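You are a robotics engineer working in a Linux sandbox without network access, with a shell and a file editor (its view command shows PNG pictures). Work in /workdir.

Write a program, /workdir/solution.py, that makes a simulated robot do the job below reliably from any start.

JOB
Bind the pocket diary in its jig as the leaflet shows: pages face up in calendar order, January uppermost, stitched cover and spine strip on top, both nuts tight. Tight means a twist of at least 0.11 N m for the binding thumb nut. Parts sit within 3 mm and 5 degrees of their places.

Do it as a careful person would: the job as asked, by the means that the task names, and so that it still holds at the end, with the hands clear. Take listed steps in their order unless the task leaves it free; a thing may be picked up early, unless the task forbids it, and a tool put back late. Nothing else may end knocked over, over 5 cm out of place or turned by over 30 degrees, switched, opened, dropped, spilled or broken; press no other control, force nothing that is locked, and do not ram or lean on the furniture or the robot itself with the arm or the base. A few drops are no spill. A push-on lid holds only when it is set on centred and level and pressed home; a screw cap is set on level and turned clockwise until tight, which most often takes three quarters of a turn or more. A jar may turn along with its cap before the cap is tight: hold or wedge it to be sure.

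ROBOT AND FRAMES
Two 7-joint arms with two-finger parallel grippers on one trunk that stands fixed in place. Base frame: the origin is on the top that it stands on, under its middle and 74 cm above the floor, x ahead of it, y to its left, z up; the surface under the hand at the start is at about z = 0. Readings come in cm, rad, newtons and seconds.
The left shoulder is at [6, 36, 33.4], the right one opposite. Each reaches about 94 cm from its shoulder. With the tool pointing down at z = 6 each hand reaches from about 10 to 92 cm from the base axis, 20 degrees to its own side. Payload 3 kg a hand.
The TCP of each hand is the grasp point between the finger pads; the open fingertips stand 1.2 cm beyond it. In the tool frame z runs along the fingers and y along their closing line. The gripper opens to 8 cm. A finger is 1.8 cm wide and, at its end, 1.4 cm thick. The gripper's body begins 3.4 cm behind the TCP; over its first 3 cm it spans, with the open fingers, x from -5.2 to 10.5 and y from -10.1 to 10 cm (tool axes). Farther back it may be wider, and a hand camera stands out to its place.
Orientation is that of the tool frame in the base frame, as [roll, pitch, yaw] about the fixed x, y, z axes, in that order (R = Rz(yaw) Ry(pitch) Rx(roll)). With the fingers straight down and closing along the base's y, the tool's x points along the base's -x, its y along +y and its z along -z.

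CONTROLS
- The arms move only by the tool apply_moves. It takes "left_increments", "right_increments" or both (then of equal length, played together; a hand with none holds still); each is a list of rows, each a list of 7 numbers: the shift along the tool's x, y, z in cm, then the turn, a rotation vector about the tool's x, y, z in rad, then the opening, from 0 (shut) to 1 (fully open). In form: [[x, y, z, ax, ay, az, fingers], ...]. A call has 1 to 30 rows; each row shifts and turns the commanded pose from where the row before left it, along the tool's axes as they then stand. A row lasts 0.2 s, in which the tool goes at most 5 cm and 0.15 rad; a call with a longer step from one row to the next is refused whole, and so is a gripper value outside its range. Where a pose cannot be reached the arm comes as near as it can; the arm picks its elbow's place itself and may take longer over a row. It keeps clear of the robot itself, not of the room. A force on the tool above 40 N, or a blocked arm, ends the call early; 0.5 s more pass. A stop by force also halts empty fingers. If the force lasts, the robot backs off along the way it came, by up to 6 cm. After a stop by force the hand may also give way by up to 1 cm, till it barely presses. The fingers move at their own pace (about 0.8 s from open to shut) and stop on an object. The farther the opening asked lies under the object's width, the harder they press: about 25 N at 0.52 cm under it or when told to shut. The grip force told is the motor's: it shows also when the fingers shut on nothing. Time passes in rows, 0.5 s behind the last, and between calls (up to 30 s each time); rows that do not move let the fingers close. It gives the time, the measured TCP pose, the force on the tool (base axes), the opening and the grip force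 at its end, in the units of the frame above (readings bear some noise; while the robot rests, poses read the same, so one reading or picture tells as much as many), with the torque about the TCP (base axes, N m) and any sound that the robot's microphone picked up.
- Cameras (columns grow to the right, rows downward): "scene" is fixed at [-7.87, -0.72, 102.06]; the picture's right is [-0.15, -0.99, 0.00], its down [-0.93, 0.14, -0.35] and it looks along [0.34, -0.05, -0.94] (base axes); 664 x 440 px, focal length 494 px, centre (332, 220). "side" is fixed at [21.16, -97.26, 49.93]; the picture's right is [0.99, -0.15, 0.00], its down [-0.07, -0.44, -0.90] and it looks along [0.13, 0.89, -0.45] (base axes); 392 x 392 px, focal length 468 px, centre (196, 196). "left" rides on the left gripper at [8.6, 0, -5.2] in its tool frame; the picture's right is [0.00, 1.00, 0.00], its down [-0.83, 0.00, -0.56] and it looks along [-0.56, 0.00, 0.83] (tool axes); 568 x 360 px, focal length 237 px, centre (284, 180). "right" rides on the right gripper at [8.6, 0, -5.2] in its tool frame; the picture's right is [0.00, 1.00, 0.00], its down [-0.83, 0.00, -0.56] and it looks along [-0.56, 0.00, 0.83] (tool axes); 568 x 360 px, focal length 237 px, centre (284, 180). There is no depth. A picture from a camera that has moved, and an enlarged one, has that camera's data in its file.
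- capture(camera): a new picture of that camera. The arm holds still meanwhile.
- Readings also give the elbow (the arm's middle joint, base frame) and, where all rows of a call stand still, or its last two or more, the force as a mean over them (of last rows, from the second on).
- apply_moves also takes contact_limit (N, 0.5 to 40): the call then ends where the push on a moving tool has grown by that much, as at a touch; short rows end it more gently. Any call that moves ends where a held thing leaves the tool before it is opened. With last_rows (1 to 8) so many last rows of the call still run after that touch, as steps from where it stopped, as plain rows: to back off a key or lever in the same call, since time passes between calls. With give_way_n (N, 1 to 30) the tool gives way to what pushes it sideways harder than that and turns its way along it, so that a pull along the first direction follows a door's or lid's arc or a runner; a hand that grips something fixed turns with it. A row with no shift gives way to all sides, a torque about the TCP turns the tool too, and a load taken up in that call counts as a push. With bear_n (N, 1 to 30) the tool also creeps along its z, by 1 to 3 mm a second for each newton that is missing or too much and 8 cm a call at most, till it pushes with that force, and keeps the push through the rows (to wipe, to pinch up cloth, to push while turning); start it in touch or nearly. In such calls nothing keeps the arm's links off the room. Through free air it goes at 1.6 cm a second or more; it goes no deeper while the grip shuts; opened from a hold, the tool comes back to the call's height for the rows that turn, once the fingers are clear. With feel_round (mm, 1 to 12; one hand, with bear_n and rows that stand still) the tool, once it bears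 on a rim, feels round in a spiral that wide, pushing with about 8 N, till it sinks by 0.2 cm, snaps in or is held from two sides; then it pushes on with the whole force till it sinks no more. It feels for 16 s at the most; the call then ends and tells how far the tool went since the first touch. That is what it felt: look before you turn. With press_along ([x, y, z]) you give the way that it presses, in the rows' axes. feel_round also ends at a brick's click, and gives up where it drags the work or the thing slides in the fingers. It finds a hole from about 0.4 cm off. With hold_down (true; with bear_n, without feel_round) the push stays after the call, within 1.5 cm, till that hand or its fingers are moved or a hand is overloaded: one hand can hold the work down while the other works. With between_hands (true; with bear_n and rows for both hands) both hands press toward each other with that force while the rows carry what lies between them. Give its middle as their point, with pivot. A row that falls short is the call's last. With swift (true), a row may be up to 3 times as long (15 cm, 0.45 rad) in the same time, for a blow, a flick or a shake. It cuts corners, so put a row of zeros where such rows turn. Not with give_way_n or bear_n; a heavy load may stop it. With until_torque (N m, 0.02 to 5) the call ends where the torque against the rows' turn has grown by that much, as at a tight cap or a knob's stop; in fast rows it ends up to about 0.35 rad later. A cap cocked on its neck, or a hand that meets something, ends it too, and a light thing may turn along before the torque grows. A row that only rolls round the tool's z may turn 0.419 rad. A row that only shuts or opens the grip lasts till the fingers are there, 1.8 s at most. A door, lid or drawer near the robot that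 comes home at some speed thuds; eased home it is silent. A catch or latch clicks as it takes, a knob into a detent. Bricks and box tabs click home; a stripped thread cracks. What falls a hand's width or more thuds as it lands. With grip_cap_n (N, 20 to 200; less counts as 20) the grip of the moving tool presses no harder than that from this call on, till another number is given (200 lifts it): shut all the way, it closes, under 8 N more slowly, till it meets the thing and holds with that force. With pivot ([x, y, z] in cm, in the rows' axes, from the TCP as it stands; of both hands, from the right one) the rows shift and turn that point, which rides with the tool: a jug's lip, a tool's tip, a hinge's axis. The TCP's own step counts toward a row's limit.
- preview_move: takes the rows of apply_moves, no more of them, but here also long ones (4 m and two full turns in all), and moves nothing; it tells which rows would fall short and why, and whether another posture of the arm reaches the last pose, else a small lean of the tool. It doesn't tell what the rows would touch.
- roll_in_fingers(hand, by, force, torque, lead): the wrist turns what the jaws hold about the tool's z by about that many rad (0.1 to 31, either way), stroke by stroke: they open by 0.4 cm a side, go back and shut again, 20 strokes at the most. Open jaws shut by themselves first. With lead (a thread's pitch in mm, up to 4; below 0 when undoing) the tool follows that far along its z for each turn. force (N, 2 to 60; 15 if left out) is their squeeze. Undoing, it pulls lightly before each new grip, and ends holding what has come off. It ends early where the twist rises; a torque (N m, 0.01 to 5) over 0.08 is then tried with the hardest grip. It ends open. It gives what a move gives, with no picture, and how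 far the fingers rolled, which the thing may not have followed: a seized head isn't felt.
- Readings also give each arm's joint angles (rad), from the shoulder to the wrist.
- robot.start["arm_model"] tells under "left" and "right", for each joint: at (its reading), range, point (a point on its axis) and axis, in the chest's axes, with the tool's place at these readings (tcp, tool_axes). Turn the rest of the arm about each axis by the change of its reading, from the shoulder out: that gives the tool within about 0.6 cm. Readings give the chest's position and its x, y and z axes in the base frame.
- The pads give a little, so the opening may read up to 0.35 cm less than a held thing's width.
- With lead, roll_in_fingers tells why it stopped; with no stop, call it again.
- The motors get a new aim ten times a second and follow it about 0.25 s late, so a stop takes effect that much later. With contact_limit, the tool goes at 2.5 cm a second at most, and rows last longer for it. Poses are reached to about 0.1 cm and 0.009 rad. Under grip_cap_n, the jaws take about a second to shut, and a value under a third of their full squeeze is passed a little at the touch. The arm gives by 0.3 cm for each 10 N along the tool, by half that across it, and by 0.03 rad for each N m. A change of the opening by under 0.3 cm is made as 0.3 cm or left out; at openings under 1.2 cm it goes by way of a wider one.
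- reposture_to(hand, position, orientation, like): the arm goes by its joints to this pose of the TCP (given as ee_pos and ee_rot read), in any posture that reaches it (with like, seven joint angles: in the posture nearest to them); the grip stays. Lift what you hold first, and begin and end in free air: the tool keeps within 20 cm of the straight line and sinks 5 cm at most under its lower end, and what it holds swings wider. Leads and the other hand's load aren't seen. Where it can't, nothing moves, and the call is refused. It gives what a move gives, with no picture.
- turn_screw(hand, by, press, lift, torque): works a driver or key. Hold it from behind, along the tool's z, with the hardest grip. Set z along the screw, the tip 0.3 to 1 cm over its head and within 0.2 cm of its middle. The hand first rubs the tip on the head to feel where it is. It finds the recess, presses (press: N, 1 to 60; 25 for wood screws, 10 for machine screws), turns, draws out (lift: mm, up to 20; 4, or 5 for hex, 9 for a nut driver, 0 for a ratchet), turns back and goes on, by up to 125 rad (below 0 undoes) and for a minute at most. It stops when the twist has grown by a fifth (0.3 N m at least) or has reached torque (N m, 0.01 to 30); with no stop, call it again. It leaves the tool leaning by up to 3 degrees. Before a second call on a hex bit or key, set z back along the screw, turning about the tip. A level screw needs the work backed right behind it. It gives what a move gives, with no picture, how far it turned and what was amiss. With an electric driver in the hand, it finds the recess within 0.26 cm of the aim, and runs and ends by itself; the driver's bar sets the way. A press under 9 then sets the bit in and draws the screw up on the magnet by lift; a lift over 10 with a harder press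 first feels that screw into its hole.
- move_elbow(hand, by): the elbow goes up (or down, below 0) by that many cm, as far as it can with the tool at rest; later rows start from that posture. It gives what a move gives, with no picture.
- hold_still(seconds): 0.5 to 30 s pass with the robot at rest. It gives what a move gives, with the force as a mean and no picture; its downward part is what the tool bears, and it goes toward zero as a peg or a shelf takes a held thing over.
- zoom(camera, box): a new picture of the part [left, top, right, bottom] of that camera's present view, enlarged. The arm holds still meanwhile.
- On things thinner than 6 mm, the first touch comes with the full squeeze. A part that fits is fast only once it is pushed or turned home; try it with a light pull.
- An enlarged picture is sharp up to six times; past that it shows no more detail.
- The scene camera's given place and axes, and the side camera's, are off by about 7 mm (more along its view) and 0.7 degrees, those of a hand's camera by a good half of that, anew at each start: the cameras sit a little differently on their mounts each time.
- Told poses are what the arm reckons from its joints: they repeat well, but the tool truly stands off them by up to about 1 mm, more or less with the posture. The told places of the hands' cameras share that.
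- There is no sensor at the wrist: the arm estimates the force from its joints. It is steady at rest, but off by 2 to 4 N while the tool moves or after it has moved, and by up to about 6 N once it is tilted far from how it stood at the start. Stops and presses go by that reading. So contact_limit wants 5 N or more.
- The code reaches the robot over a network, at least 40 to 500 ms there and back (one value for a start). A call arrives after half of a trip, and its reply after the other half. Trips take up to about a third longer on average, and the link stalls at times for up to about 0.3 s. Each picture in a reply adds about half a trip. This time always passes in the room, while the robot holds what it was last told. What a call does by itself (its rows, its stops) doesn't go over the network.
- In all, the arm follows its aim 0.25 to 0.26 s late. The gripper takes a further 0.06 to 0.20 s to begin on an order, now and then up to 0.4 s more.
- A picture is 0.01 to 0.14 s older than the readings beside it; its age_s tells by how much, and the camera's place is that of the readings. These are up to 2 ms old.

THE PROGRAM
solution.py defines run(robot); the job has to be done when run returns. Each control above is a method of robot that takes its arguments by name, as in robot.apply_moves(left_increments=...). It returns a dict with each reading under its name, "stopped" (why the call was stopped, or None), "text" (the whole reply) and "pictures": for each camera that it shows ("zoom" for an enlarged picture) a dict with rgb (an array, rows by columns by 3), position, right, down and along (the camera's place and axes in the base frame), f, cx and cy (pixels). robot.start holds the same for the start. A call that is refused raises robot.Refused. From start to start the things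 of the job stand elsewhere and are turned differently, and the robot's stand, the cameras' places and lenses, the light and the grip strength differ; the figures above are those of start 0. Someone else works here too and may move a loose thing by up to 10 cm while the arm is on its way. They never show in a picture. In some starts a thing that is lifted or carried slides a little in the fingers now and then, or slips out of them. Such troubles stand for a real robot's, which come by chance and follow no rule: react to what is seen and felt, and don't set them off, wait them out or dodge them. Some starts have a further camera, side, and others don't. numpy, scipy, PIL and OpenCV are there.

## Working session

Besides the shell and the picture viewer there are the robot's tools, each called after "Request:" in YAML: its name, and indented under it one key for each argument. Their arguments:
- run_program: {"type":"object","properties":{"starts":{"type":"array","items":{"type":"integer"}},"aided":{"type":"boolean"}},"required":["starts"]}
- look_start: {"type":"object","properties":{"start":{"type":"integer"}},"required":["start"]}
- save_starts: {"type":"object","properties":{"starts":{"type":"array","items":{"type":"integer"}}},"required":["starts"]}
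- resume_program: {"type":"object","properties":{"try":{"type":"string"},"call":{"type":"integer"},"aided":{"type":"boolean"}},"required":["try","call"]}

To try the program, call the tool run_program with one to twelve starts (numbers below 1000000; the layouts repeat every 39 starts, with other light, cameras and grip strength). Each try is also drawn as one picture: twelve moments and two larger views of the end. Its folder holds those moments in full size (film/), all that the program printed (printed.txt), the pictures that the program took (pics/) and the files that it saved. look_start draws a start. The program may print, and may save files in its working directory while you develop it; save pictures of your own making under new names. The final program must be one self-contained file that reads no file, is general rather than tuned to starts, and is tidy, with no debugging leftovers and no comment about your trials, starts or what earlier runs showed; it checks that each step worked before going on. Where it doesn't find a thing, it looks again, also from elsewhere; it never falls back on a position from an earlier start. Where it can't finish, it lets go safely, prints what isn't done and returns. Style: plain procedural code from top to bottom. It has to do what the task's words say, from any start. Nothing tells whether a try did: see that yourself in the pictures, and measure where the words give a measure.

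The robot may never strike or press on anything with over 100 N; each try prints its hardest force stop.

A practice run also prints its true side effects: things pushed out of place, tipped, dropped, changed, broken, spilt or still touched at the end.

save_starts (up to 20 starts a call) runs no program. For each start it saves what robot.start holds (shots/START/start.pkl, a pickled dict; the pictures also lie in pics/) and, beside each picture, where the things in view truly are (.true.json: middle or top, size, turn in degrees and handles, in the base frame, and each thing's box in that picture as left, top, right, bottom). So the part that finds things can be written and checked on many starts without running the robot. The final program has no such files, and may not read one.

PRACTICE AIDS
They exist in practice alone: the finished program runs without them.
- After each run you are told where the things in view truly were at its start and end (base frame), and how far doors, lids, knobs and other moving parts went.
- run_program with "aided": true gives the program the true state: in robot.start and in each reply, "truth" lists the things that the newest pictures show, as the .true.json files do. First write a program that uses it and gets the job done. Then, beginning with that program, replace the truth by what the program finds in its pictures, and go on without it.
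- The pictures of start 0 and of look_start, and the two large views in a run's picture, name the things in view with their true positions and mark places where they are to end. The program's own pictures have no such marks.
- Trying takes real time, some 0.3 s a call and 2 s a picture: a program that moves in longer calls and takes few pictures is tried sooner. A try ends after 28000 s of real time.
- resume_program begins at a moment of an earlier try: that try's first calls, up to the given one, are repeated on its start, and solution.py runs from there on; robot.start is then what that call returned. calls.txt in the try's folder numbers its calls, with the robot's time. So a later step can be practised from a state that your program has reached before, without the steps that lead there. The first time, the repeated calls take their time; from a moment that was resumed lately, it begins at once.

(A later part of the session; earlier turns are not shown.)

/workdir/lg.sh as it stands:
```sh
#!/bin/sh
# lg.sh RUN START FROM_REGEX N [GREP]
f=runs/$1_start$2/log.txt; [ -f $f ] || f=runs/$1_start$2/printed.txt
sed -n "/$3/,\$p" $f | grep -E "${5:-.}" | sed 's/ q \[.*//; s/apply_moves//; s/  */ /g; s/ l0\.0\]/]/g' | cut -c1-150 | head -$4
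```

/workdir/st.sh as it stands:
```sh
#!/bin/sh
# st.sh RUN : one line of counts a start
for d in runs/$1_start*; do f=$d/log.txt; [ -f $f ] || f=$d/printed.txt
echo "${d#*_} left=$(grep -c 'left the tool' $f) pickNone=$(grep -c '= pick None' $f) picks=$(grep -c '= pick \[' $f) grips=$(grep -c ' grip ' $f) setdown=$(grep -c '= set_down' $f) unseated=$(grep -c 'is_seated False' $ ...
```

Request:
run_program:
  starts: [1,13,33,7,19,14,30,5,10,17,21,35]
  aided: true

```text
start 1: the program ran to its end; ended at 919 s after 495 calls; force stops 0; side effects: none; picture: runs/035_start1/film.png
truly, at the start (base frame, cm): back cover middle [33.9, 1.4, 4.1], turned -99.0 degrees; purple page block middle [22.1, -38.6, 2.2], turned -88.0 degrees; orange page block middle [21.7, 12.5, 2.2], turned -99.0 degrees; blue page block middle [35.6, -29.2, 2.2], turned -88.0 degrees; yellow page block middle [20.3, 3.6, 2.2], turned -99.0 degrees; green page block middle [35.9, -38.2, 2.2], turned -88.0 degrees; pink page block middle [35.3, 10.3, 2.2], turned -99.0 degrees; stitched front cover middle [21.8, -29.7, 2.2], turned -88.0 degrees; spine strip middle [27.3, -52.2, 1.8], turned -107.0 degrees; binding thumb nut middle [42.6, -15.8, 0.6], turned 33.0 degrees; binding thumb nut middle [20.8, -21.0, 0.6], turned 60.0 degrees; leaflet middle [60.0, -27.7, 13.3], turned -76.0 degrees; gathering board middle [28.9, -33.9, 1.0], turned -88.0 degrees; strip rest middle [22.5, -50.7, 0.8], turned -107.0 degrees; gathering board middle [27.8, 6.9, 1.0], turned -99.0 degrees
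truly, at the end (base frame, cm): back cover middle [31.6, -15.0, 4.7], turned -90.0 degrees; purple page block middle [31.6, -15.0, 3.1], turned -90.0 degrees; orange page block middle [31.6, -15.0, 3.5], turned -90.0 degrees; blue page block middle [31.6, -15.0, 3.9], turned -90.0 degrees; yellow page block middle [31.6, -15.0, 4.3], turned -90.0 degrees; green page block middle [31.6, -15.0, 4.7], turned -90.0 degrees; pink page block middle [31.6, -15.0, 5.1], turned -90.0 degrees; stitched front cover middle [31.7, -15.0, 5.4], turned -90.0 degrees; spine strip middle [31.6, -13.1, 5.8], turned -90.0 degrees; binding thumb nut middle [34.9, -13.1, 6.6], turned 6.0 degrees; binding thumb nut middle [28.3, -13.1, 6.6], turned 12.0 degrees
The diary is bound and both nuts are tight.

start 13: the program ran to its end; ended at 866 s after 480 calls; force stops 0; side effects: none; picture: runs/035_start13/film.png
truly, at the start (base frame, cm): back cover middle [26.2, 9.1, 4.1], turned -92.0 degrees; purple page block middle [29.2, -28.5, 2.2], turned -90.0 degrees; orange page block middle [12.8, 18.6, 2.2], turned -92.0 degrees; blue page block middle [43.0, -19.5, 2.2], turned -90.0 degrees; yellow page block middle [12.4, 9.6, 2.2], turned -92.0 degrees; green page block middle [43.0, -28.5, 2.2], turned -90.0 degrees; pink page block middle [26.6, 18.1, 2.2], turned -92.0 degrees; stitched front cover middle [29.2, -19.6, 2.2], turned -90.0 degrees; spine strip middle [45.5, -39.7, 1.8], turned -69.0 degrees; binding thumb nut middle [4.7, -19.7, 0.6], turned 108.0 degrees; binding thumb nut middle [18.7, -1.9, 0.6], turned 83.0 degrees; leaflet middle [64.3, -8.3, 13.3], turned -91.0 degrees; gathering board middle [19.5, 13.8, 1.0], turned -92.0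 degrees
truly, at the end (base frame, cm): back cover middle [31.6, -5.0, 4.7], turned -91.0 degrees; purple page block middle [31.6, -4.9, 3.1], turned -90.0 degrees; orange page block middle [31.6, -5.0, 3.5], turned -90.0 degrees; blue page block middle [31.7, -5.0, 3.9], turned -90.0 degrees; yellow page block middle [31.6, -5.0, 4.3], turned -90.0 degrees; green page block middle [31.6, -5.0, 4.7], turned -90.0 degrees; pink page block middle [31.6, -5.0, 5.1], turned -90.0 degrees; stitched front cover middle [31.6, -5.0, 5.4], turned -91.0 degrees; spine strip middle [31.6, -3.1, 5.8], turned -91.0 degrees; binding thumb nut middle [34.9, -3.1, 6.6], turned 157.0 degrees; binding thumb nut middle [28.3, -3.1, 6.6], turned -150.0 degrees
The diary is bound and both nuts are tight.

start 33: the program ran to its end; ended at 770 s after 455 calls; force stops 0; side effects: none; picture: runs/035_start33/film.png
truly, at the start (base frame, cm): back cover middle [27.3, -11.8, 4.1], turned -104.0 degrees; purple page block middle [25.4, -47.9, 2.2], turned -93.0 degrees; orange page block middle [16.1, 0.3, 2.2], turned -104.0 degrees; blue page block middle [39.6, -39.6, 2.2], turned -93.0 degrees; yellow page block middle [13.9, -8.4, 2.2], turned -104.0 degrees; green page block middle [39.2, -48.5, 2.2], turned -93.0 degrees; pink page block middle [29.5, -3.0, 2.2], turned -104.0 degrees; stitched front cover middle [25.8, -39.0, 2.2], turned -93.0 degrees; spine strip middle [36.6, -58.0, 1.8], turned -90.0 degrees; binding thumb nut middle [11.9, -54.1, 0.6], turned 64.0 degrees; binding thumb nut middle [35.6, -68.0, 0.6], turned -38.0 degrees; leaflet middle [58.2, -27.3, 13.3], turned -94.0 degrees; strip rest middle [31.6, -58.0, 0.8], turned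 -90.0 degrees; gathering board middle [21.7, -5.8, 1.0], turned -104.0 degrees; gathering board middle [32.5, -43.8, 1.0], turned -93.0 degrees
truly, at the end (base frame, cm): back cover middle [26.6, -26.1, 5.3], turned 118.0 degrees; purple page block middle [26.6, -26.1, 3.7], turned 118.0 degrees; orange page block middle [26.6, -26.1, 4.1], turned 118.0 degrees; blue page block middle [26.6, -26.0, 4.5], turned 118.0 degrees; yellow page block middle [26.6, -26.1, 4.9], turned 118.0 degrees; green page block middle [26.7, -26.1, 5.3], turned 118.0 degrees; pink page block middle [26.6, -26.1, 5.7], turned 118.0 degrees; stitched front cover middle [26.6, -26.0, 6.0], turned 118.0 degrees; spine strip middle [27.5, -27.7, 6.4], turned 118.0 degrees; binding thumb nut middle [30.4, -26.2, 7.7], turned -84.0 degrees; binding thumb nut middle [24.6, -29.3, 7.2], turned 148.0 degrees
Not finished: no hand reaches the nut.

start 7: the program ran to its end; ended at 1080 s after 537 calls; force stops 1, the hardest at 40 N; side effects: none; picture: runs/035_start7/film.png
truly, at the start (base frame, cm): back cover middle [41.9, 24.4, 4.1], turned -74.0 degrees; purple page block middle [26.5, -16.5, 2.2], turned -94.0 degrees; orange page block middle [26.1, 29.3, 2.2], turned -74.0 degrees; blue page block middle [40.9, -8.4, 2.2], turned -94.0 degrees; yellow page block middle [28.6, 20.7, 2.2], turned -74.0 degrees; green page block middle [40.3, -17.4, 2.2], turned -94.0 degrees; pink page block middle [39.4, 33.1, 2.2], turned -74.0 degrees; stitched front cover middle [27.2, -7.5, 2.2], turned -94.0 degrees; spine strip middle [37.9, -29.7, 1.8], turned -55.0 degrees; binding thumb nut middle [27.6, -36.2, 1.2], turned 49.0 degrees; binding thumb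 nut middle [17.7, -8.9, 0.6], turned 144.0 degrees; leaflet middle [62.3, -1.8, 13.3], turned -97.0 degrees; gathering board middle [33.7, -12.5, 1.0], turned -94.0 degrees; gathering board middle [34.0, 26.9, 1.0], turned -74.0 degrees; strip rest middle [33.8, -32.5, 0.8], turned -55.0 degrees; cotton reel middle [67.6, -45.0, 2.8], turned -90.0 degrees
truly, at the end (base frame, cm): back cover middle [31.6, 5.0, 4.7], turned -91.0 degrees; purple page block middle [31.6, 5.0, 3.1], turned -91.0 degrees; orange page block middle [31.6, 5.0, 3.5], turned -91.0 degrees; blue page block middle [31.6, 5.0, 3.9], turned -91.0 degrees; yellow page block middle [31.6, 5.0, 4.3], turned -90.0 degrees; green page block middle [31.6, 5.0, 4.7], turned -90.0 degrees; pink page block middle [31.6, 5.0, 5.1], turned -90.0 degrees; stitched front cover middle [31.6, 5.0, 5.4], turned -90.0 degrees; spine strip middle [31.6, 6.9, 5.8], turned -90.0 degrees; binding thumb nut middle [28.3, 6.9, 6.6], turned -10.0 degrees; binding thumb nut middle [34.9, 6.9, 6.6], turned 123.0 degrees
The diary is bound and both nuts are tight.

start 19: the program ran to its end; ended at 932 s after 462 calls; force stops 0; side effects: none; picture: runs/035_start19/film.png
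truly, at the start (base frame, cm): back cover middle [36.2, 21.0, 4.1], turned -95.0 degrees; purple page block middle [25.9, -15.8, 2.2], turned -94.0 degrees; orange page block middle [23.2, 31.1, 2.2], turned -95.0 degrees; blue page block middle [40.3, -7.8, 2.2], turned -94.0 degrees; yellow page block middle [22.5, 22.2, 2.2], turned -95.0 degrees; green page block middle [39.7, -16.8, 2.2], turned -94.0 degrees; pink page block middle [37.0, 30.0, 2.2], turned -95.0 degrees; stitched front cover middle [26.6, -6.9, 2.2], turned -94.0 degrees; spine strip middle [36.6, -30.3, 1.8], turned -99.0 degrees; binding thumb nut middle [26.6, -24.9, 0.9], turned 169.0 degrees; binding thumb nut middle [47.8, -24.1, 0.6], turned -100.0 degrees; leaflet middle [65.4, 8.5, 13.3], turned -90.0 degrees; gathering board middle [29.7, 26.0, 1.0], turned -95.0 degrees; gathering board middle [33.1, -11.8, 1.0], turned -94.0 degrees
truly, at the end (base frame, cm): back cover middle [31.6, 5.0, 4.7], turned -91.0 degrees; purple page block middle [31.6, 5.0, 3.1], turned -91.0 degrees; orange page block middle [31.6, 5.0, 3.5], turned -91.0 degrees; blue page block middle [31.6, 5.0, 3.9], turned -91.0 degrees; yellow page block middle [31.5, 5.0, 4.3], turned -91.0 degrees; green page block middle [31.5, 5.0, 4.7], turned -91.0 degrees; pink page block middle [31.5, 5.1, 5.1], turned -91.0 degrees; stitched front cover middle [31.5, 5.0, 5.4], turned -91.0 degrees; spine strip middle [31.6, 6.9, 5.8], turned -91.0 degrees; binding thumb nut middle [28.3, 6.9, 6.6], turned 125.0 degrees; binding thumb nut middle [34.9, 6.9, 6.6], turned 57.0 degrees
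The diary is bound and both nuts are tight.

start 14: the program ran to its end; ended at 1042 s after 515 calls; force stops 0; side effects: none; picture: runs/035_start14/film.png
truly, at the start (base frame, cm): back cover middle [24.9, 15.0, 4.1], turned -83.0 degrees; purple page block middle [23.1, -23.0, 2.2], turned -88.0 degrees; orange page block middle [10.1, 22.3, 2.2], turned -83.0 degrees; blue page block middle [36.7, -13.6, 2.2], turned -88.0 degrees; yellow page block middle [11.2, 13.3, 2.2], turned -83.0 degrees; green page block middle [36.9, -22.6, 2.2], turned -88.0 degrees; pink page block middle [23.7, 24.0, 2.2], turned -83.0 degrees; stitched front cover middle [22.9, -14.1, 2.2], turned -88.0 degrees; spine strip middle [32.9, -33.4, 1.8], turned -83.0 degrees; binding thumb nut middle [8.7, -19.7, 0.6], turned 39.0 degrees; binding thumb nut middle [11.2, -24.1, 0.6], turned 80.0 degrees; leaflet middle [58.2, -10.3, 13.3], turned -91.0 degrees; gathering board middle [29.9, -18.4, 1.0], turned -88.0 degrees; strip rest middle [27.9, -34.0, 0.8], turned -83.0 degrees; cotton reel middle [62.6, -50.0, 2.8], turned -90.0 degrees; cotton reel middle [57.6, -57.0, 2.8], turned -90.0 degrees
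truly, at the end (base frame, cm): back cover middle [26.6, 0.0, 4.7], turned -91.0 degrees; purple page block middle [26.6, 0.0, 3.1], turned -91.0 degrees; orange page block middle [26.6, 0.0, 3.5], turned -91.0 degrees; blue page block middle [26.6, 0.0, 3.9], turned -91.0 degrees; yellow page block middle [26.6, 0.0, 4.3], turned -91.0 degrees; green page block middle [26.6, 0.0, 4.7], turned -91.0 degrees; pink page block middle [26.6, 0.0, 5.1], turned -91.0 degrees; stitched front cover middle [26.6, 0.0, 5.4], turned -91.0 degrees; spine strip middle [26.6, 1.9, 5.8], turned -91.0 degrees; binding thumb nut middle [23.3, 1.9, 6.6], turned 55.0 degrees; binding thumb nut middle [29.9, 1.9, 6.6], turned -127.0 degrees
The diary is bound and both nuts are tight.

start 30: the program ran to its end; ended at 930 s after 495 calls; force stops 0; side effects: none; picture: runs/035_start30/film.png
truly, at the start (base frame, cm): back cover middle [30.6, 10.9, 4.1], turned -74.0 degrees; purple page block middle [23.6, -28.0, 2.2], turned -88.0 degrees; orange page block middle [14.8, 15.7, 2.2], turned -74.0 degrees; blue page block middle [37.1, -18.5, 2.2], turned -88.0 degrees; yellow page block middle [17.3, 7.1, 2.2], turned -74.0 degrees; green page block middle [37.4, -27.5, 2.2], turned -88.0 degrees; pink page block middle [28.1, 19.6, 2.2], turned -74.0 degrees; stitched front cover middle [23.3, -19.0, 2.2], turned -88.0 degrees; spine strip middle [39.7, -40.2, 1.8], turned -87.0 degrees; binding thumb nut middle [8.4, -1.6, 0.6], turned 51.0 degrees; binding thumb nut middle [50.7, -24.2, 0.6], turned -59.0 degrees; leaflet middle [63.8, -7.5, 13.3], turned -89.0 degrees; strip rest middle [34.8, -40.4, 0.8], turned -87.0 degrees; cotton reel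 middle [67.6, -55.0, 2.8], turned -90.0 degrees; gathering board middle [30.3, -23.3, 1.0], turned -88.0 degrees; cotton reel middle [62.6, -62.0, 2.8], turned -90.0 degrees
truly, at the end (base frame, cm): back cover middle [31.6, -5.0, 4.7], turned -91.0 degrees; purple page block middle [31.6, -5.0, 3.1], turned -91.0 degrees; orange page block middle [31.6, -5.0, 3.5], turned -91.0 degrees; blue page block middle [31.6, -5.0, 3.9], turned -91.0 degrees; yellow page block middle [31.6, -5.0, 4.3], turned -91.0 degrees; green page block middle [31.6, -5.0, 4.7], turned -91.0 degrees; pink page block middle [31.6, -5.0, 5.1], turned -91.0 degrees; stitched front cover middle [31.6, -5.1, 5.4], turned -91.0 degrees; spine strip middle [31.6, -3.1, 5.8], turned -91.0 degrees; binding thumb nut middle [34.9, -3.1, 6.6], turned 20.0 degrees; binding thumb nut middle [28.3, -3.1, 6.6], turned 112.0 degrees
The diary is bound and both nuts are tight.

start 5: the program ran to its end; ended at 840 s after 476 calls; force stops 0; side effects: none; picture: runs/035_start5/film.png
truly, at the start (base frame, cm): back cover middle [33.9, 16.9, 4.1], turned -89.0 degrees; purple page block middle [25.7, -17.7, 2.2], turned -93.0 degrees; orange page block middle [20.0, 25.7, 2.2], turned -89.0 degrees; blue page block middle [39.9, -9.4, 2.2], turned -93.0 degrees; yellow page block middle [20.1, 16.7, 2.2], turned -89.0 degrees; green page block middle [39.5, -18.4, 2.2], turned -93.0 degrees; pink page block middle [33.8, 26.0, 2.2], turned -89.0 degrees; stitched front cover middle [26.2, -8.8, 2.2], turned -93.0 degrees; spine strip middle [38.4, -27.6, 1.8], turned -90.0 degrees; binding thumb nut middle [28.9, -35.1, 0.6], turned -67.0 degrees; binding thumb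 nut middle [12.6, -2.4, 0.6], turned -140.0 degrees; leaflet middle [63.5, -5.8, 13.3], turned -93.0 degrees; gathering board middle [32.8, -13.6, 1.0], turned -93.0 degrees
truly, at the end (base frame, cm): back cover middle [31.6, 5.0, 4.7], turned -91.0 degrees; purple page block middle [31.5, 5.0, 3.1], turned -91.0 degrees; orange page block middle [31.6, 5.0, 3.5], turned -91.0 degrees; blue page block middle [31.5, 5.0, 3.9], turned -91.0 degrees; yellow page block middle [31.6, 5.0, 4.3], turned -90.0 degrees; green page block middle [31.6, 5.0, 4.7], turned -90.0 degrees; pink page block middle [31.6, 5.0, 5.1], turned -90.0 degrees; stitched front cover middle [31.6, 5.0, 5.4], turned -90.0 degrees; spine strip middle [31.6, 6.9, 5.8], turned -90.0 degrees; binding thumb nut middle [34.9, 6.9, 6.6], turned -72.0 degrees; binding thumb nut middle [28.3, 6.9, 6.6], turned 180.0 degrees
The diary is bound and both nuts are tight.

start 10: the program ran to its end; ended at 807 s after 483 calls; force stops 0; side effects: none; picture: runs/035_start10/film.png
truly, at the start (base frame, cm): back cover middle [35.2, 13.8, 4.1], turned -82.0 degrees; purple page block middle [24.7, -28.0, 2.2], turned -91.0 degrees; orange page block middle [20.3, 20.8, 2.2], turned -82.0 degrees; blue page block middle [38.7, -19.3, 2.2], turned -91.0 degrees; yellow page block middle [21.5, 11.9, 2.2], turned -82.0 degrees; green page block middle [38.5, -28.3, 2.2], turned -91.0 degrees; pink page block middle [33.9, 22.7, 2.2], turned -82.0 degrees; stitched front cover middle [24.9, -19.1, 2.2], turned -91.0 degrees; spine strip middle [42.7, -39.1, 1.8], turned -97.0 degrees; binding thumb nut middle [22.3, -35.5, 0.6], turned -120.0 degrees; binding thumb nut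 middle [12.9, -1.6, 0.6], turned -108.0 degrees; leaflet middle [61.9, -7.5, 13.3], turned -96.0 degrees; gathering board middle [31.7, -23.7, 1.0], turned -91.0 degrees; strip rest middle [37.8, -38.5, 0.8], turned -97.0 degrees; gathering board middle [27.7, 17.2, 1.0], turned -82.0 degrees
truly, at the end (base frame, cm): back cover middle [31.6, -5.0, 4.7], turned -91.0 degrees; purple page block middle [31.6, -4.9, 3.1], turned -91.0 degrees; orange page block middle [31.6, -4.9, 3.5], turned -91.0 degrees; blue page block middle [31.6, -4.9, 3.9], turned -91.0 degrees; yellow page block middle [31.6, -4.9, 4.3], turned -91.0 degrees; green page block middle [31.6, -4.9, 4.7], turned -91.0 degrees; pink page block middle [31.6, -4.9, 5.1], turned -91.0 degrees; stitched front cover middle [31.6, -5.0, 5.4], turned -91.0 degrees; spine strip middle [31.6, -3.1, 5.8], turned -91.0 degrees; binding thumb nut middle [34.9, -3.1, 6.6], turned -13.0 degrees; binding thumb nut middle [28.3, -3.1, 6.6], turned 172.0 degrees
The diary is bound and both nuts are tight.

start 17: the program ran to its end; ended at 741 s after 480 calls; force stops 0; side effects: none; picture: runs/035_start17/film.png
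truly, at the start (base frame, cm): back cover middle [27.1, 12.6, 4.1], turned -82.0 degrees; purple page block middle [22.7, -21.6, 2.2], turned -93.0 degrees; orange page block middle [12.2, 19.7, 2.2], turned -82.0 degrees; blue page block middle [37.0, -13.3, 2.2], turned -93.0 degrees; yellow page block middle [13.4, 10.8, 2.2], turned -82.0 degrees; green page block middle [36.5, -22.3, 2.2], turned -93.0 degrees; pink page block middle [25.9, 21.6, 2.2], turned -82.0 degrees; stitched front cover middle [23.2, -12.6, 2.2], turned -93.0 degrees; spine strip middle [31.7, -34.6, 1.8], turned -96.0 degrees; binding thumb nut middle [13.4, -2.5, 0.6], turned -5.0 degrees; binding thumb nut middle [34.4, -44.9, 0.6], turned -47.0 degrees; leaflet middle [61.7, -1.0, 13.3], turned -88.0 degrees; cotton reel middle [67.6, -50.0, 2.8], turned -90.0 degrees; gathering board middle [29.9, -17.5, 1.0], turned -93.0 degrees; cotton reel middle [62.6, -57.0, 2.8], turned -90.0 degrees; strip rest middle [26.7, -34.1, 0.8], turned -96.0 degrees
truly, at the end (base frame, cm): back cover middle [31.6, 0.0, 4.7], turned -91.0 degrees; purple page block middle [31.6, 0.1, 3.1], turned -91.0 degrees; orange page block middle [31.6, 0.0, 3.5], turned -91.0 degrees; blue page block middle [31.5, 0.0, 3.9], turned -91.0 degrees; yellow page block middle [31.6, 0.0, 4.3], turned -91.0 degrees; green page block middle [31.6, 0.0, 4.7], turned -91.0 degrees; pink page block middle [31.6, 0.0, 5.1], turned -91.0 degrees; stitched front cover middle [31.6, 0.0, 5.4], turned -91.0 degrees; spine strip middle [31.7, 1.9, 5.8], turned -91.0 degrees; binding thumb nut middle [28.3, 1.9, 6.6], turned 6.0 degrees; binding thumb nut middle [34.9, 1.9, 6.6], turned 141.0 degrees
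The diary is bound and both nuts are tight.

start 21: the program ran to its end; ended at 1127 s after 667 calls; force stops 0; side effects: none; picture: runs/035_start21/film.png
truly, at the start (base frame, cm): back cover middle [29.5, 11.3, 4.1], turned -70.0 degrees; purple page block middle [25.8, -27.1, 2.2], turned -96.0 degrees; orange page block middle [13.4, 15.2, 2.2], turned -70.0 degrees; blue page block middle [40.5, -19.7, 2.2], turned -96.0 degrees; yellow page block middle [16.4, 6.7, 2.2], turned -70.0 degrees; green page block middle [39.5, -28.7, 2.2], turned -96.0 degrees; pink page block middle [26.4, 19.8, 2.2], turned -70.0 degrees; stitched front cover middle [26.8, -18.2, 2.2], turned -96.0 degrees; spine strip middle [35.8, -39.7, 1.8], turned -91.0 degrees; binding thumb nut middle [30.4, -48.6, 0.6], turned 173.0 degrees; binding thumb nut middle [29.1, -43.3, 0.9], turned 12.0 degrees; leaflet middle [59.6, -2.3, 13.3], turned -87.0 degrees; gathering board middle [33.1, -23.5, 1.0], turned -96.0 degrees; strip rest middle [30.8, -39.7, 0.8], turned -91.0 degrees; cotton reel middle [67.6, -55.0, 2.8], turned -90.0 degrees; cotton reel middle [62.6, -62.0, 2.8], turned -90.0 degrees
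truly, at the end (base frame, cm): back cover middle [31.6, -5.0, 4.7], turned -90.0 degrees; purple page block middle [31.6, -4.9, 3.1], turned -90.0 degrees; orange page block middle [31.6, -4.9, 3.5], turned -90.0 degrees; blue page block middle [31.6, -4.9, 3.9], turned -90.0 degrees; yellow page block middle [31.6, -4.9, 4.3], turned -90.0 degrees; green page block middle [31.6, -4.8, 4.7], turned -90.0 degrees; pink page block middle [31.6, -4.8, 5.1], turned -90.0 degrees; stitched front cover middle [31.6, -4.9, 5.4], turned -90.0 degrees; spine strip middle [31.6, -3.0, 5.8], turned -90.0 degrees; binding thumb nut middle [34.9, -3.1, 6.6], turned -19.0 degrees; binding thumb nut middle [28.3, -3.1, 6.6], turned -158.0 degrees
The diary is bound and both nuts are tight.

start 35: the program ran to its end; ended at 817 s after 514 calls; force stops 0; side effects: none; picture: runs/035_start35/film.png
truly, at the start (base frame, cm): back cover middle [29.1, 6.7, 4.1], turned -90.0 degrees; purple page block middle [22.9, -28.6, 2.2], turned -89.0 degrees; orange page block middle [15.3, 15.8, 2.2], turned -90.0 degrees; blue page block middle [36.5, -19.3, 2.2], turned -89.0 degrees; yellow page block middle [15.3, 6.8, 2.2], turned -90.0 degrees; green page block middle [36.7, -28.2, 2.2], turned -89.0 degrees; pink page block middle [29.1, 15.8, 2.2], turned -90.0 degrees; stitched front cover middle [22.7, -19.6, 2.2], turned -89.0 degrees; spine strip middle [44.5, -40.3, 1.8], turned -84.0 degrees; binding thumb nut middle [33.2, -48.3, 0.6], turned 108.0 degrees; binding thumb nut middle [36.7, -43.3, 1.2], turned -18.0 degrees; leaflet middle [58.7, 5.3, 13.3], turned -92.0 degrees; strip rest middle [39.5, -40.8, 0.8], turned -84.0 degrees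; cotton reel middle [67.6, -55.0, 2.8], turned -90.0 degrees; cotton reel middle [62.6, -62.0, 2.8], turned -90.0 degrees; gathering board middle [29.7, -24.0, 1.0], turned -89.0 degrees
truly, at the end (base frame, cm): back cover middle [31.6, -5.0, 4.7], turned -91.0 degrees; purple page block middle [31.7, -5.0, 3.1], turned -90.0 degrees; orange page block middle [31.6, -5.0, 3.5], turned -90.0 degrees; blue page block middle [31.7, -5.0, 3.9], turned -91.0 degrees; yellow page block middle [31.7, -5.0, 4.3], turned -91.0 degrees; green page block middle [31.7, -5.0, 4.7], turned -91.0 degrees; pink page block middle [31.7, -5.0, 5.1], turned -91.0 degrees; stitched front cover middle [31.7, -5.0, 5.4], turned -91.0 degrees; spine strip middle [31.7, -3.1, 5.8], turned -91.0 degrees; binding thumb nut middle [28.3, -3.1, 6.6], turned -49.0 degrees; binding thumb nut middle [34.9, -3.1, 6.6], turned 166.0 degrees
Not finished: a nut is not known to be down and tight.
```

```bash
cd /workdir; ./st.sh 035; grep -n "start_nut" runs/035_start33/log.txt | head; ./lg.sh 035 33 " fasten 0" 200 "start_nut|screw_down|!|fingers|probe|post|set_down|fasten" | head -70
```

```text
start1 left=0 pickNone=0 picks=12 grips=12 setdown=1 unseated=0 missed=0 nostart=0 gone=0 loose=0 reach=0 surveys=2 | The diary is bound and both nuts are tight.
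start10 left=0 pickNone=0 picks=12 grips=14 setdown=1 unseated=0 missed=2 nostart=0 gone=0 loose=0 reach=3 surveys=2 | The diary is bound and both nuts are tight.
start13 left=0 pickNone=0 picks=12 grips=12 setdown=1 unseated=0 missed=0 nostart=0 gone=0 loose=0 reach=0 surveys=2 | The diary is bound and both nuts are tight.
start14 left=0 pickNone=0 picks=14 grips=14 setdown=2 unseated=1 missed=0 nostart=0 gone=0 loose=0 reach=0 surveys=3 | The diary is bound and both nuts are tight.
start17 left=0 pickNone=0 picks=11 grips=11 setdown=0 unseated=0 missed=0 nostart=0 gone=0 loose=0 reach=0 surveys=2 | The diary is bound and both nuts are tight.
start19 left=0 pickNone=0 picks=12 grips=12 setdown=1 unseated=0 missed=0 nostart=0 gone=0 loose=0 reach=0 surveys=2 | The diary is bound and both nuts are tight.
start21 left=0 pickNone=3 picks=12 grips=28 setdown=1 unseated=0 missed=12 nostart=0 gone=0 loose=0 reach=0 surveys=4 | The diary is bound and both nuts are tight.
start30 left=0 pickNone=0 picks=13 grips=13 setdown=2 unseated=0 missed=0 nostart=0 gone=0 loose=0 reach=0 surveys=2 | The diary is bound and both nuts are tight.
start33 left=0 pickNone=0 picks=13 grips=14 setdown=2 unseated=0 missed=0 nostart=0 gone=1 loose=0 reach=0 surveys=5 | Not finished: no hand reaches the nut.
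start35 left=0 pickNone=0 picks=14 grips=14 setdown=2 unseated=0 missed=0 nostart=1 gone=0 loose=1 reach=0 surveys=5 | Not finished: a nut is not known to be down and tight.
start5 left=0 pickNone=0 picks=12 grips=13 setdown=1 unseated=0 missed=0 nostart=0 gone=0 loose=0 reach=0 surveys=2 | The diary is bound and both nuts are tight.
start7 left=0 pickNone=1 picks=12 grips=17 setdown=1 unseated=0 missed=3 nostart=0 gone=0 loose=0 reach=0 surveys=3 | The diary is bound and both nuts are tight.
394:485s c322   start_nut [34.97 -23.17 0.00 y0.3 l0.0]
399:494s c328   = start_nut [34.94 -23.13 -0.00 y0.3 l0.0]
471:679s c424   start_nut [28.37 -23.20 0.00 y0.3 l0.0]
476:703s c430   = start_nut [28.39 -23.08 0.00 y0.3 l0.0]
423s c292 fasten 0
441s c301 fingers 0 -> 1.7 [35.66 -68.16 1.38 y-0.0 l0.1]
442s c303 set_down
450s c307 ! stopped in row 10 (right hand): touch; the command [44.0, -18.22, 1.36] F [0.7, -2.4, -0.1] w 1.7 q 
455s c309 fingers 3.44 -> 3.4 [44.01 -18.21 1.44 y0.4 l0.2]
456s c310 = set_down [44.00 -18.00 0.00 y0.8]
483s c320 fingers 0 -> 1.68 [44.06 -18.20 1.42 y0.8]
485s c322 start_nut [34.97 -23.17 0.00 y0.3]
486s c324 refine (v109) post ([34.94 -23.13 -0.00 y0.3],0.73) d [-0.03 0.04 -0. ] 
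488s c327 ! stopped in row 3 (left hand): it sank and bears ag the left tool went since the first touch: [0.13, 0.17, 0.0] [35.12, -23.0, 7.88] F [-0.
494s c328 fingers 3 -> 2.99 [35.17 -22.90 7.85 y16.9 l0.2]
494s c328 = start_nut [34.94 -23.13 -0.00 y0.3]
494s c328 screw_down [34.94 -23.13 -0.00 y0.3] 8
497s c331 fingers 0 -> 1.68 [34.98 -23.14 7.45 y17.4 l0.2]
501s c333 fingers 3 -> 2.99 [34.97 -23.15 7.45 y124.9 l0.1]
506s c336 fingers 0 -> 1.73 [34.92 -23.22 7.31 y16.4 l0.1]
510s c338 fingers 3 -> 3.04 [34.92 -23.15 7.41 y125.4 l0.4]
515s c341 fingers 0 -> 1.7 [34.95 -23.12 7.37 y16.8 l0.1]
519s c343 fingers 3 -> 3.01 [34.98 -23.13 7.46 y125.0]
524s c346 fingers 0 -> 1.68 [34.92 -23.12 7.34 y16.4 l0.4]
528s c348 fingers 3 -> 2.99 [34.93 -23.11 7.40 y125.1 l0.1]
532s c351 fingers 0 -> 1.73 [34.92 -23.08 7.39 y16.5 l0.5]
536s c353 fingers 3 -> 3.01 [34.93 -23.08 7.34 y125.2 l0.2]
541s c356 fingers 0 -> 1.68 [34.86 -23.18 7.38 y16.5 l0.1]
544s c358 fingers 3 -> 2.99 [34.91 -23.13 7.36 y124.7 l0.2]
550s c361 fingers 0 -> 1.7 [34.97 -23.09 7.43 y17.2 l0.1]
553s c363 fingers 3 -> 2.99 [34.96 -23.05 7.49 y124.7 l0.2]
558s c366 fingers 0 -> 1.7 [34.99 -23.11 7.42 y16.7 l0.1]
562s c368 fingers 3 -> 3.01 [34.92 -23.08 7.33 y124.9]
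567s c371 fingers 0 -> 1.68 [34.95 -23.12 7.39 y16.9 l0.1]
570s c372 probe False
573s c374 fingers 3 -> 3.01 [34.90 -23.17 7.35 y125.1 l0.1]
578s c377 fingers 0 -> 1.68 [34.96 -23.07 7.39 y16.5 l0.2]
578s c378 ! stopped in row 2 (left hand): the torque grew by t [34.97, -23.08, 7.39] F [-1.0, -0.2, 1.0] w 1.68 q 
579s c378 probe True
579s c379 ! stopped in row 2 (left hand): the torque grew by t [34.96, -23.11, 7.38] F [-1.0, -0.3, 0.9] w 1.68 q 
580s c379 probe True
580s c380 ! stopped in row 2 (left hand): the torque grew by t [34.94, -23.14, 7.4] F [-1.1, -0.5, 0.1] w 1.68 q 
581s c380 probe True
585s c382 fingers 3 -> 3.01 [34.94 -23.12 7.42 y125.2 l0.1]
586s c383 = screw_down tight
586s c383 = fasten (left,[34.94 -23.13 -0.00 y0.3])
586s c383 fasten 1
632s c403 fingers 0 -> 1.68 [12.06 -54.29 1.51 y-45.0 l39.8]
635s c405 set_down
648s c411 fingers 3.44 -> 3.47 [40.14 1.64 1.54 y-44.8 l39.6]
650s c412 = set_down [40.00 2.00 0.00 y0.0]
677s c422 fingers 0 -> 1.73 [40.18 1.85 1.48 y-0.1 l0.3]
679s c424 start_nut [28.37 -23.20 0.00 y0.3]
682s c426 refine (v118) post ([28.39 -23.08 0.00 y0.3],0.72) d [0.01 0.12 0. ] 
684s c429 ! the left tool went since the first touch: [-0.06, 0.56, 0.03] [28.43, -22.59, 7.89] F [2.1, -6.3, 4.7] w 1.7 q 
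703s c430 fingers 3 -> 2.99 [28.43 -22.61 7.88 y10.4 l1.3]
703s c430 = start_nut [28.39 -23.08 0.00 y0.3]
703s c430 screw_down [28.39 -23.08 0.00 y0.3] 8
706s c433 fingers 0 -> 1.68 [28.47 -23.02 7.48 y11.8 l0.1]
710s c435 fingers 3 -> 2.99 [28.46 -23.04 7.44 y119.6 l0.1]
714s c438 fingers 0 -> 0.0 [28.34 -22.98 7.39 y11.4 l0.1]
718s c440 fingers 3 -> 2.99 [28.29 -23.02 7.39 y119.7 l0.2]
719s c441 = screw_down gone
770s c455 real 1453 {'n': 121, 't0': 1798138988, 'depth': 0, 'calls': 455, '': 272, 't_apply_moves': 986, 'reposture_to': 26, 't_reposture_to': 158, '
```

View /workdir/runs/035_start33/film.png

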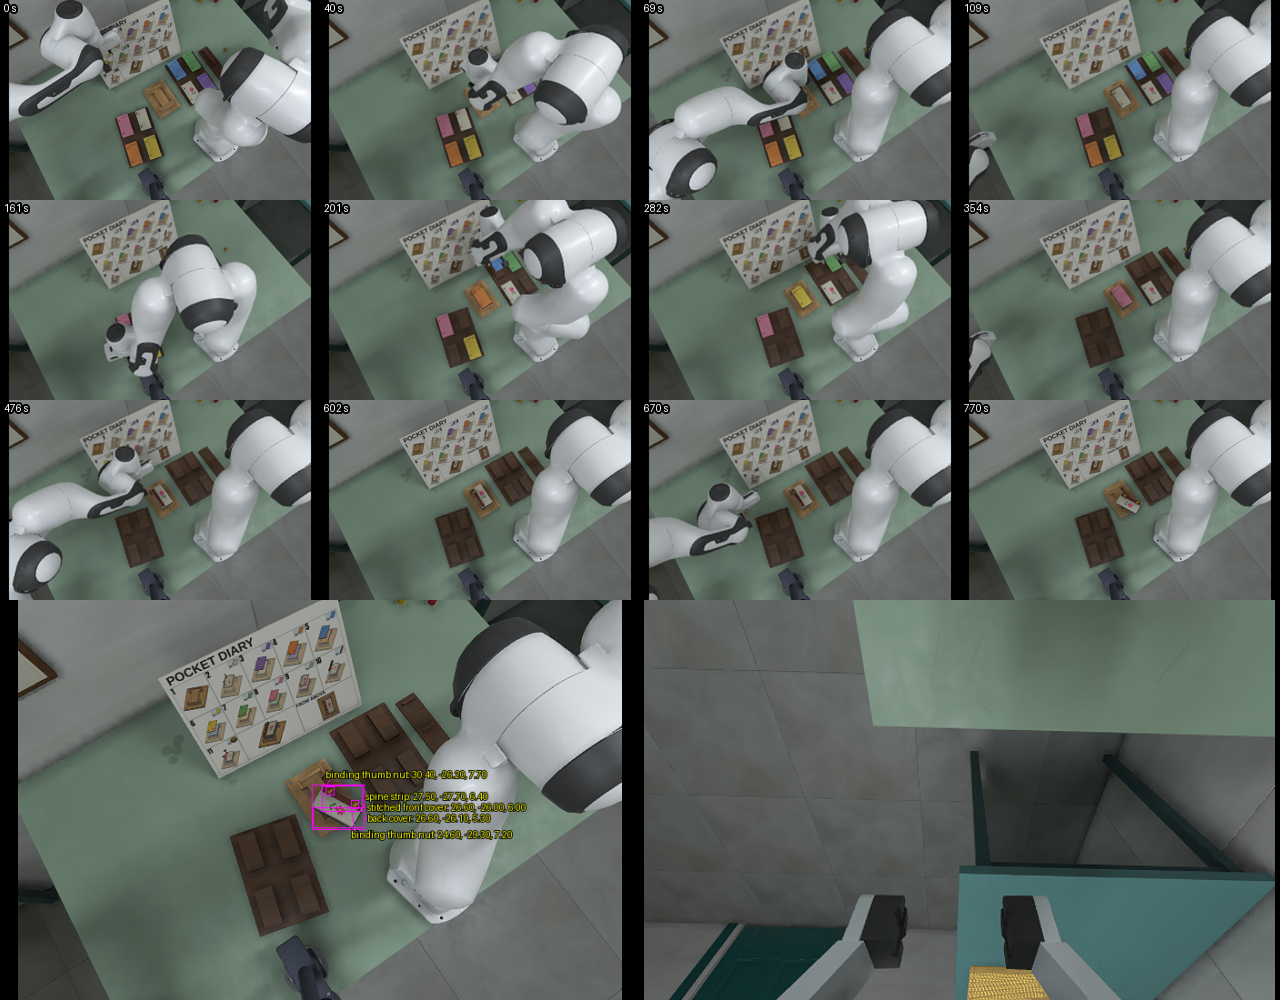

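```bash
cd /workdir && grep -h -B1 "since the first touch" runs/035_start*/log.txt | grep -v "^--" | sed 's/ q .*//; s/apply_moves//; s/  */ /g; s/the left tool went since the first touch//; s/the right tool went since the first touch//; s/stopped in row//' | cut -c1-150; grep -n "" runs/035_start33/calls.txt | sed -n '426,431p' | cut -c1-300
```

```text
538s c320 refine (v111) post ([34.89 -13.05 0.00 y-0.2 l0.0],0.74) d [0.02 0. 0. ] 
540s c323 !  3 (left hand): it sank and bears ag : [-0.05, 0.29, 0.02] [34.89, -12.8, 7.9] F [-2.3, -0.7, 0.1] w 1.71
692s c395 refine (v115) post ([28.25 -12.99 0.00 y-0.2 l0.0],0.59) d [-0.01 0.04 0. ] 
694s c398 !  3 (left hand): it sank and bears ag : [-0.03, 0.14, -0.01] [28.33, -12.87, 7.93] F [-0.2, -1.1, 1.0] w 1.68
506s c321 refine (v107) post ([34.92 -3.16 0.00 y0.1 l0.0],0.72) d [-0.01 0.05 0. ] 
508s c324 !  3 (left hand): it sank and bears ag : [-0.07, 0.19, -0.22] [34.83, -3.07, 7.88] F [1.7, 1.4, 2.1] w 1.69
639s c395 refine (v111) post ([28.31 -3.21 0.00 y0.1 l0.0],0.84) d [-0.02 0.02 0. ] 
641s c398 !  3 (left hand): it sank and bears ag : [-0.06, 0.21, 0.02] [28.33, -2.94, 7.82] F [-0.5, -0.7, 0.5] w 1.67
522s c317 refine (v104) post ([34.80 -3.08 0.00 y-0.0 l0.0],0.68) d [-0.03 0.03 0. ] 
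524s c320 !  3 (left hand): it sank and bears ag : [-0.01, 0.04, 0.01] [34.83, -3.04, 7.94] F [1.9, -0.2, -0.3] w 1.66
683s c392 refine (v108) post ([28.24 -3.10 -0.00 y-0.0 l0.0],0.82) d [ 0.02 0. -0. ] 
686s c395 !  3 (right hand): it sank and bears a : [-0.03, -0.12, 0.04] [28.23, -3.25, 7.83] F [0.9, 2.4, 0.9] w 1.69
661s c348 refine (v110) post ([29.94 1.78 -0.00 y-0.1 l0.0],0.71) d [ 0.13 -0.04 -0. ] 
664s c351 !  3 (right hand): it sank and bears a : [0.0, -0.08, 0.04] [29.94, 1.7, 7.89] F [-0.9, 3.5, -0.3] w 1.66
818s c423 refine (v114) post ([23.23 1.91 0.00 y-0.1 l0.0],0.75) d [0.02 0.07 0. ] 
822s c426 !  3 (left hand): it sank and bears ag : [-0.02, 0.1, -0.02] [23.18, 2.02, 7.79] F [1.4, -2.9, 0.0] w 1.66
440s c312 refine (v115) post ([34.93 1.77 0.00 y-0.1 l0.0],0.68) d [-0.02 0.02 0. ] 
442s c315 !  3 (right hand): it sank and bears a : [-0.16, 0.22, -0.25] [34.83, 2.0, 7.92] F [-1.0, -0.5, 1.3] w 1.7
580s c387 refine (v119) post ([28.30 1.81 -0.00 y-0.1 l0.0],0.78) d [-0.05 0.05 -0. ] 
582s c390 !  3 (right hand): it sank and bears a : [-0.06, -0.07, 0.0] [28.29, 1.86, 7.85] F [-0.8, 0.6, -0.1] w 1.72
524s c279 refine (v102) post ([34.87 6.93 -0.00 y0.1 l0.0],0.69) d [-0.03 0.05 -0. ] 
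527s c282 !  3 (right hand): it sank and bears a : [0.03, 0.24, -0.19] [34.91, 7.13, 7.91] F [0.5, -0.1, 0.2] w 1.67
720s c371 refine (v108) post ([28.29 6.91 0.00 y0.1 l0.0],0.78) d [-0. 0.05 0. ] 
723s c374 !  3 (left hand): it sank and bears ag : [0.09, 0.05, 0.01] [28.34, 6.99, 7.8] F [-0.5, -1.2, -0.1] w 1.67
453s c282 refine (v100) post ([34.91 -3.14 0.00 y0.1 l0.0],0.76) d [-0.02 0.03 0. ] 
456s c285 !  3 (right hand): it sank and bears a : [0.11, 0.0, -0.04] [35.02, -3.13, 7.72] F [-1.4, -0.3, 0.3] w 1.7
885s c533 refine (v143) post ([28.19 -3.07 0.00 y0.1 l0.0],0.72) d [-0.14 0.11 0. ] 
887s c536 !  3 (right hand): it sank and bears a : [0.1, -0.02, -0.02] [28.32, -3.14, 7.83] F [-1.6, -0.5, 1.8] w 1.7
539s c309 refine (v108) post ([34.90 -3.22 0.00 y-0.5 l0.0],0.71) d [0.01 0.02 0. ] 
542s c312 !  3 (left hand): it sank and bears ag : [0.06, 0.1, 0.02] [34.93, -3.1, 7.84] F [0.2, -1.8, 2.7] w 1.67
732s c401 refine (v114) post ([28.27 -3.14 -0.00 y-0.5 l0.0],0.76) d [-0.02 0.04 -0. ] 
735s c404 !  3 (right hand): it sank and bears a : [0.08, -0.03, -0.01] [28.35, -3.12, 7.86] F [1.0, -1.7, 0.3] w 1.69
486s c324 refine (v109) post ([34.94 -23.13 -0.00 y0.3 l0.0],0.73) d [-0.03 0.04 -0. ] 
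488s c327 !  3 (left hand): it sank and bears ag : [0.13, 0.17, 0.0] [35.12, -23.0, 7.88] F [-0.7, -2.2, 0.1] w 1.68
682s c426 refine (v118) post ([28.39 -23.08 0.00 y0.3 l0.0],0.72) d [0.01 0.12 0. ] 
684s c429 ! : [-0.06, 0.56, 0.03] [28.43, -22.59, 7.89] F [2.1, -6.3, 4.7] w 1.7
440s c294 refine (v102) post ([34.90 -3.12 -0.00 y0.5 l0.0],0.65) d [ 0.05 -0.03 -0. ] 
442s c297 !  3 (right hand): it sank and bears a : [0.19, 0.02, 0.03] [35.1, -3.04, 8.01] F [-2.4, 0.3, 1.0] w 1.67
621s c404 refine (v114) post ([28.32 -3.12 -0.00 y0.5 l0.0],0.65) d [ 0.07 0.02 -0. ] 
623s c407 !  3 (right hand): it sank and bears a : [-0.17, -0.01, 0.02] [28.19, -3.1, 7.9] F [1.9, 3.0, -1.2] w 1.67
504s c315 refine (v110) post ([34.91 6.86 -0.00 y0.3 l0.0],0.75) d [-0.01 0. -0. ] 
506s c318 !  3 (left hand): it sank and bears ag : [0.18, 0.29, 0.02] [35.09, 7.15, 7.85] F [-3.9, 0.5, 1.4] w 1.7
654s c389 refine (v114) post ([28.30 6.88 0.00 y0.3 l0.0],0.75) d [-0.02 0.06 0. ] 
657s c392 !  3 (left hand): it sank and bears ag : [0.06, -0.03, -0.07] [28.25, 6.88, 7.71] F [0.1, 3.1, 0.0] w 1.7
518s c293 refine (v107) post ([34.87 6.94 0.00 y-0.0 l0.0],0.71) d [0. 0.01 0. ] 
521s c296 !  3 (left hand): it sank and bears ag : [-0.13, -0.03, 0.0] [34.84, 6.92, 7.88] F [2.0, -0.4, 0.0] w 1.68
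859s c438 refine (v123) post ([28.25 6.92 -0.00 y-0.0 l0.0],0.71) d [-0.01 -0.01 -0. ] 
862s c441 !  3 (left hand): it sank and bears ag : [0.11, 0.09, -0.02] [28.42, 7.08, 7.83] F [-0.8, -2.1, -1.1] w 1.68
426:426 681.7 s zoom
427:427 682.7 s apply_moves
428:428 683.5 s apply_moves
429:429 701.3 s apply_moves
430:430 702.7 s apply_moves
431:431 703.5 s apply_moves
```

```bash
cd /workdir && ./lg.sh 035 35 " fasten 1" 200 "start_nut|screw_down|!|probe|post|set_down|fasten|check|nut \(" | tail -52 | cut -c1-130
```

```text
560s c366 refine (v106,v107) nut ([33.17 -48.31 -0.00 y-0.3],1.00) d [-0. 0. -0.] T[33.2, -48.3] z0.0 y198 l0
566s c370 start_nut [28.25 -3.14 0.00 y0.5]
566s c371 ! stopped in row 6 (right hand): the held thing left [35.94, -41.46, 10.48] F [0.2, 1.1, -1.3] w 0.0 q 
568s c371 = start_nut None
574s c375 refine (v109) nut ([35.99 -43.46 -0.00 y3.0],0.83) d [-0.01 0.04 -0. ] T[35.6, -43.6] z0.6 y220 l0
583s c379 refine (v110) nut ([35.95 -43.60 -0.00 y3.0],0.82) d [-0.05 -0.1 0. ] T[35.6, -43.6] z0.6 y220 l0
583s c379 refine (v110) nut ([35.95 -43.59 0.00 y3.0],0.89) d [-0.01 0.01 0. ] T[35.6, -43.6] z0.6 y220 l0
583s c379 refine (v110) nut ([35.95 -43.59 0.00 y3.0],0.89) d [-0. 0. 0.] T[35.6, -43.6] z0.6 y220 l0
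586s c381 refine (v110,v111) nut ([35.60 -43.64 0.53 y3.0],0.78) d [-0.35 -0.02 0.53] T[35.6, -43.6] z0.6 y220 l0
592s c385 set_down
594s c389 ! stopped in row 10 (right hand): touch; the command [42.05, -48.07, 1.35] F [-0.4, 0.6, -1.1] w 1.71 q 
600s c392 = set_down [42.00 -48.00 0.00 y2.4]
604s c395 refine (v112) nut ([42.07 -48.06 -0.00 y2.3],1.00) d [-0.18 -0.05 -0. ] T[42.1, -48.1] z0.0 y220 l0
604s c395 refine (v112) nut ([42.07 -48.06 -0.00 y2.3],1.00) d [-0. 0. -0.] T[42.1, -48.1] z0.0 y220 l0
604s c395 refine (v112) nut ([42.07 -48.06 -0.00 y2.3],1.00) d [ 0. 0. -0.] T[42.1, -48.1] z0.0 y220 l0
607s c397 refine (v112,v113) nut ([42.18 -48.05 -0.17 y2.3],1.00) d [ 0.11 0. -0.17] T[42.1, -48.1] z0.0 y220 l0
607s c397 refine (v112,v113) nut ([42.05 -48.06 -0.00 y2.3],1.00) d [-0.13 0. -0. ] T[42.1, -48.1] z0.0 y220 l0
607s c397 refine (v112,v113) nut ([42.05 -48.06 -0.00 y2.3],1.00) d [-0. 0. -0.] T[42.1, -48.1] z0.0 y220 l0
613s c401 start_nut [28.25 -3.14 0.00 y0.5]
621s c404 refine (v114) nut ([28.32 -3.20 8.15 y-133.4 l0.2],0.76) d [ 0.06 0.06 -0. ] T[28.3, -3.2] z8.1 y89 l0
621s c404 refine (v114) post ([28.32 -3.12 -0.00 y0.5],0.65) d [ 0.07 0.02 -0. ] 
623s c407 ! stopped in row 3 (right hand): it sank and bears a the right tool went since the first touch: [-0.17, -0.01, 0.02] [28
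630s c408 = start_nut [28.32 -3.12 -0.00 y0.5]
630s c408 screw_down [28.32 -3.12 -0.00 y0.5] 8
706s c452 probe False
714s c458 ! stopped in row 3 (right hand): the torque grew by [28.26, -3.15, 7.41] F [-0.5, 0.0, 0.2] w 1.71 q 
715s c458 probe True
715s c459 ! stopped in row 3 (right hand): the torque grew by [28.26, -3.13, 7.41] F [-0.1, 0.4, -1.9] w 1.71 q 
717s c459 probe True
717s c460 ! stopped in row 4 (right hand): the torque grew by [28.25, -3.13, 7.41] F [1.0, 1.3, -1.1] w 1.67 q 
718s c460 probe True
723s c463 = screw_down tight
723s c463 = fasten (right,[28.32 -3.12 -0.00 y0.5])
723s c463 check_tight right [28.32 -3.12 -0.00 y0.5]
731s c465 screw_down [28.32 -3.12 -0.00 y0.5] 0
737s c469 probe False
748s c475 probe False
758s c481 probe False
767s c487 ! stopped in row 3 (right hand): the torque grew by [28.35, -3.11, 7.5] F [-1.3, 2.4, -1.6] w 1.71 q 
768s c487 probe True
768s c488 ! stopped in row 3 (right hand): the torque grew by [28.33, -3.12, 7.49] F [-2.0, 1.3, -0.7] w 1.71 q 
769s c488 probe True
771s c489 probe False
782s c495 probe False
791s c501 ! stopped in row 3 (right hand): the torque grew by [28.28, -3.06, 7.43] F [-1.0, 0.6, -1.3] w 1.71 q 
792s c501 probe True
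794s c502 probe False
803s c508 ! stopped in row 3 (right hand): the torque grew by [28.35, -3.07, 7.43] F [-0.9, -0.1, -2.2] w 1.71 q 
804s c508 probe True
806s c509 probe False
811s c512 = screw_down loose
817s c514 real 1742 {'n': 114, 't0': 1798138945, 'depth': 0, 'calls': 514, '': 354, 't_apply_moves': 1336, 'reposture_to': 18, 't_
```

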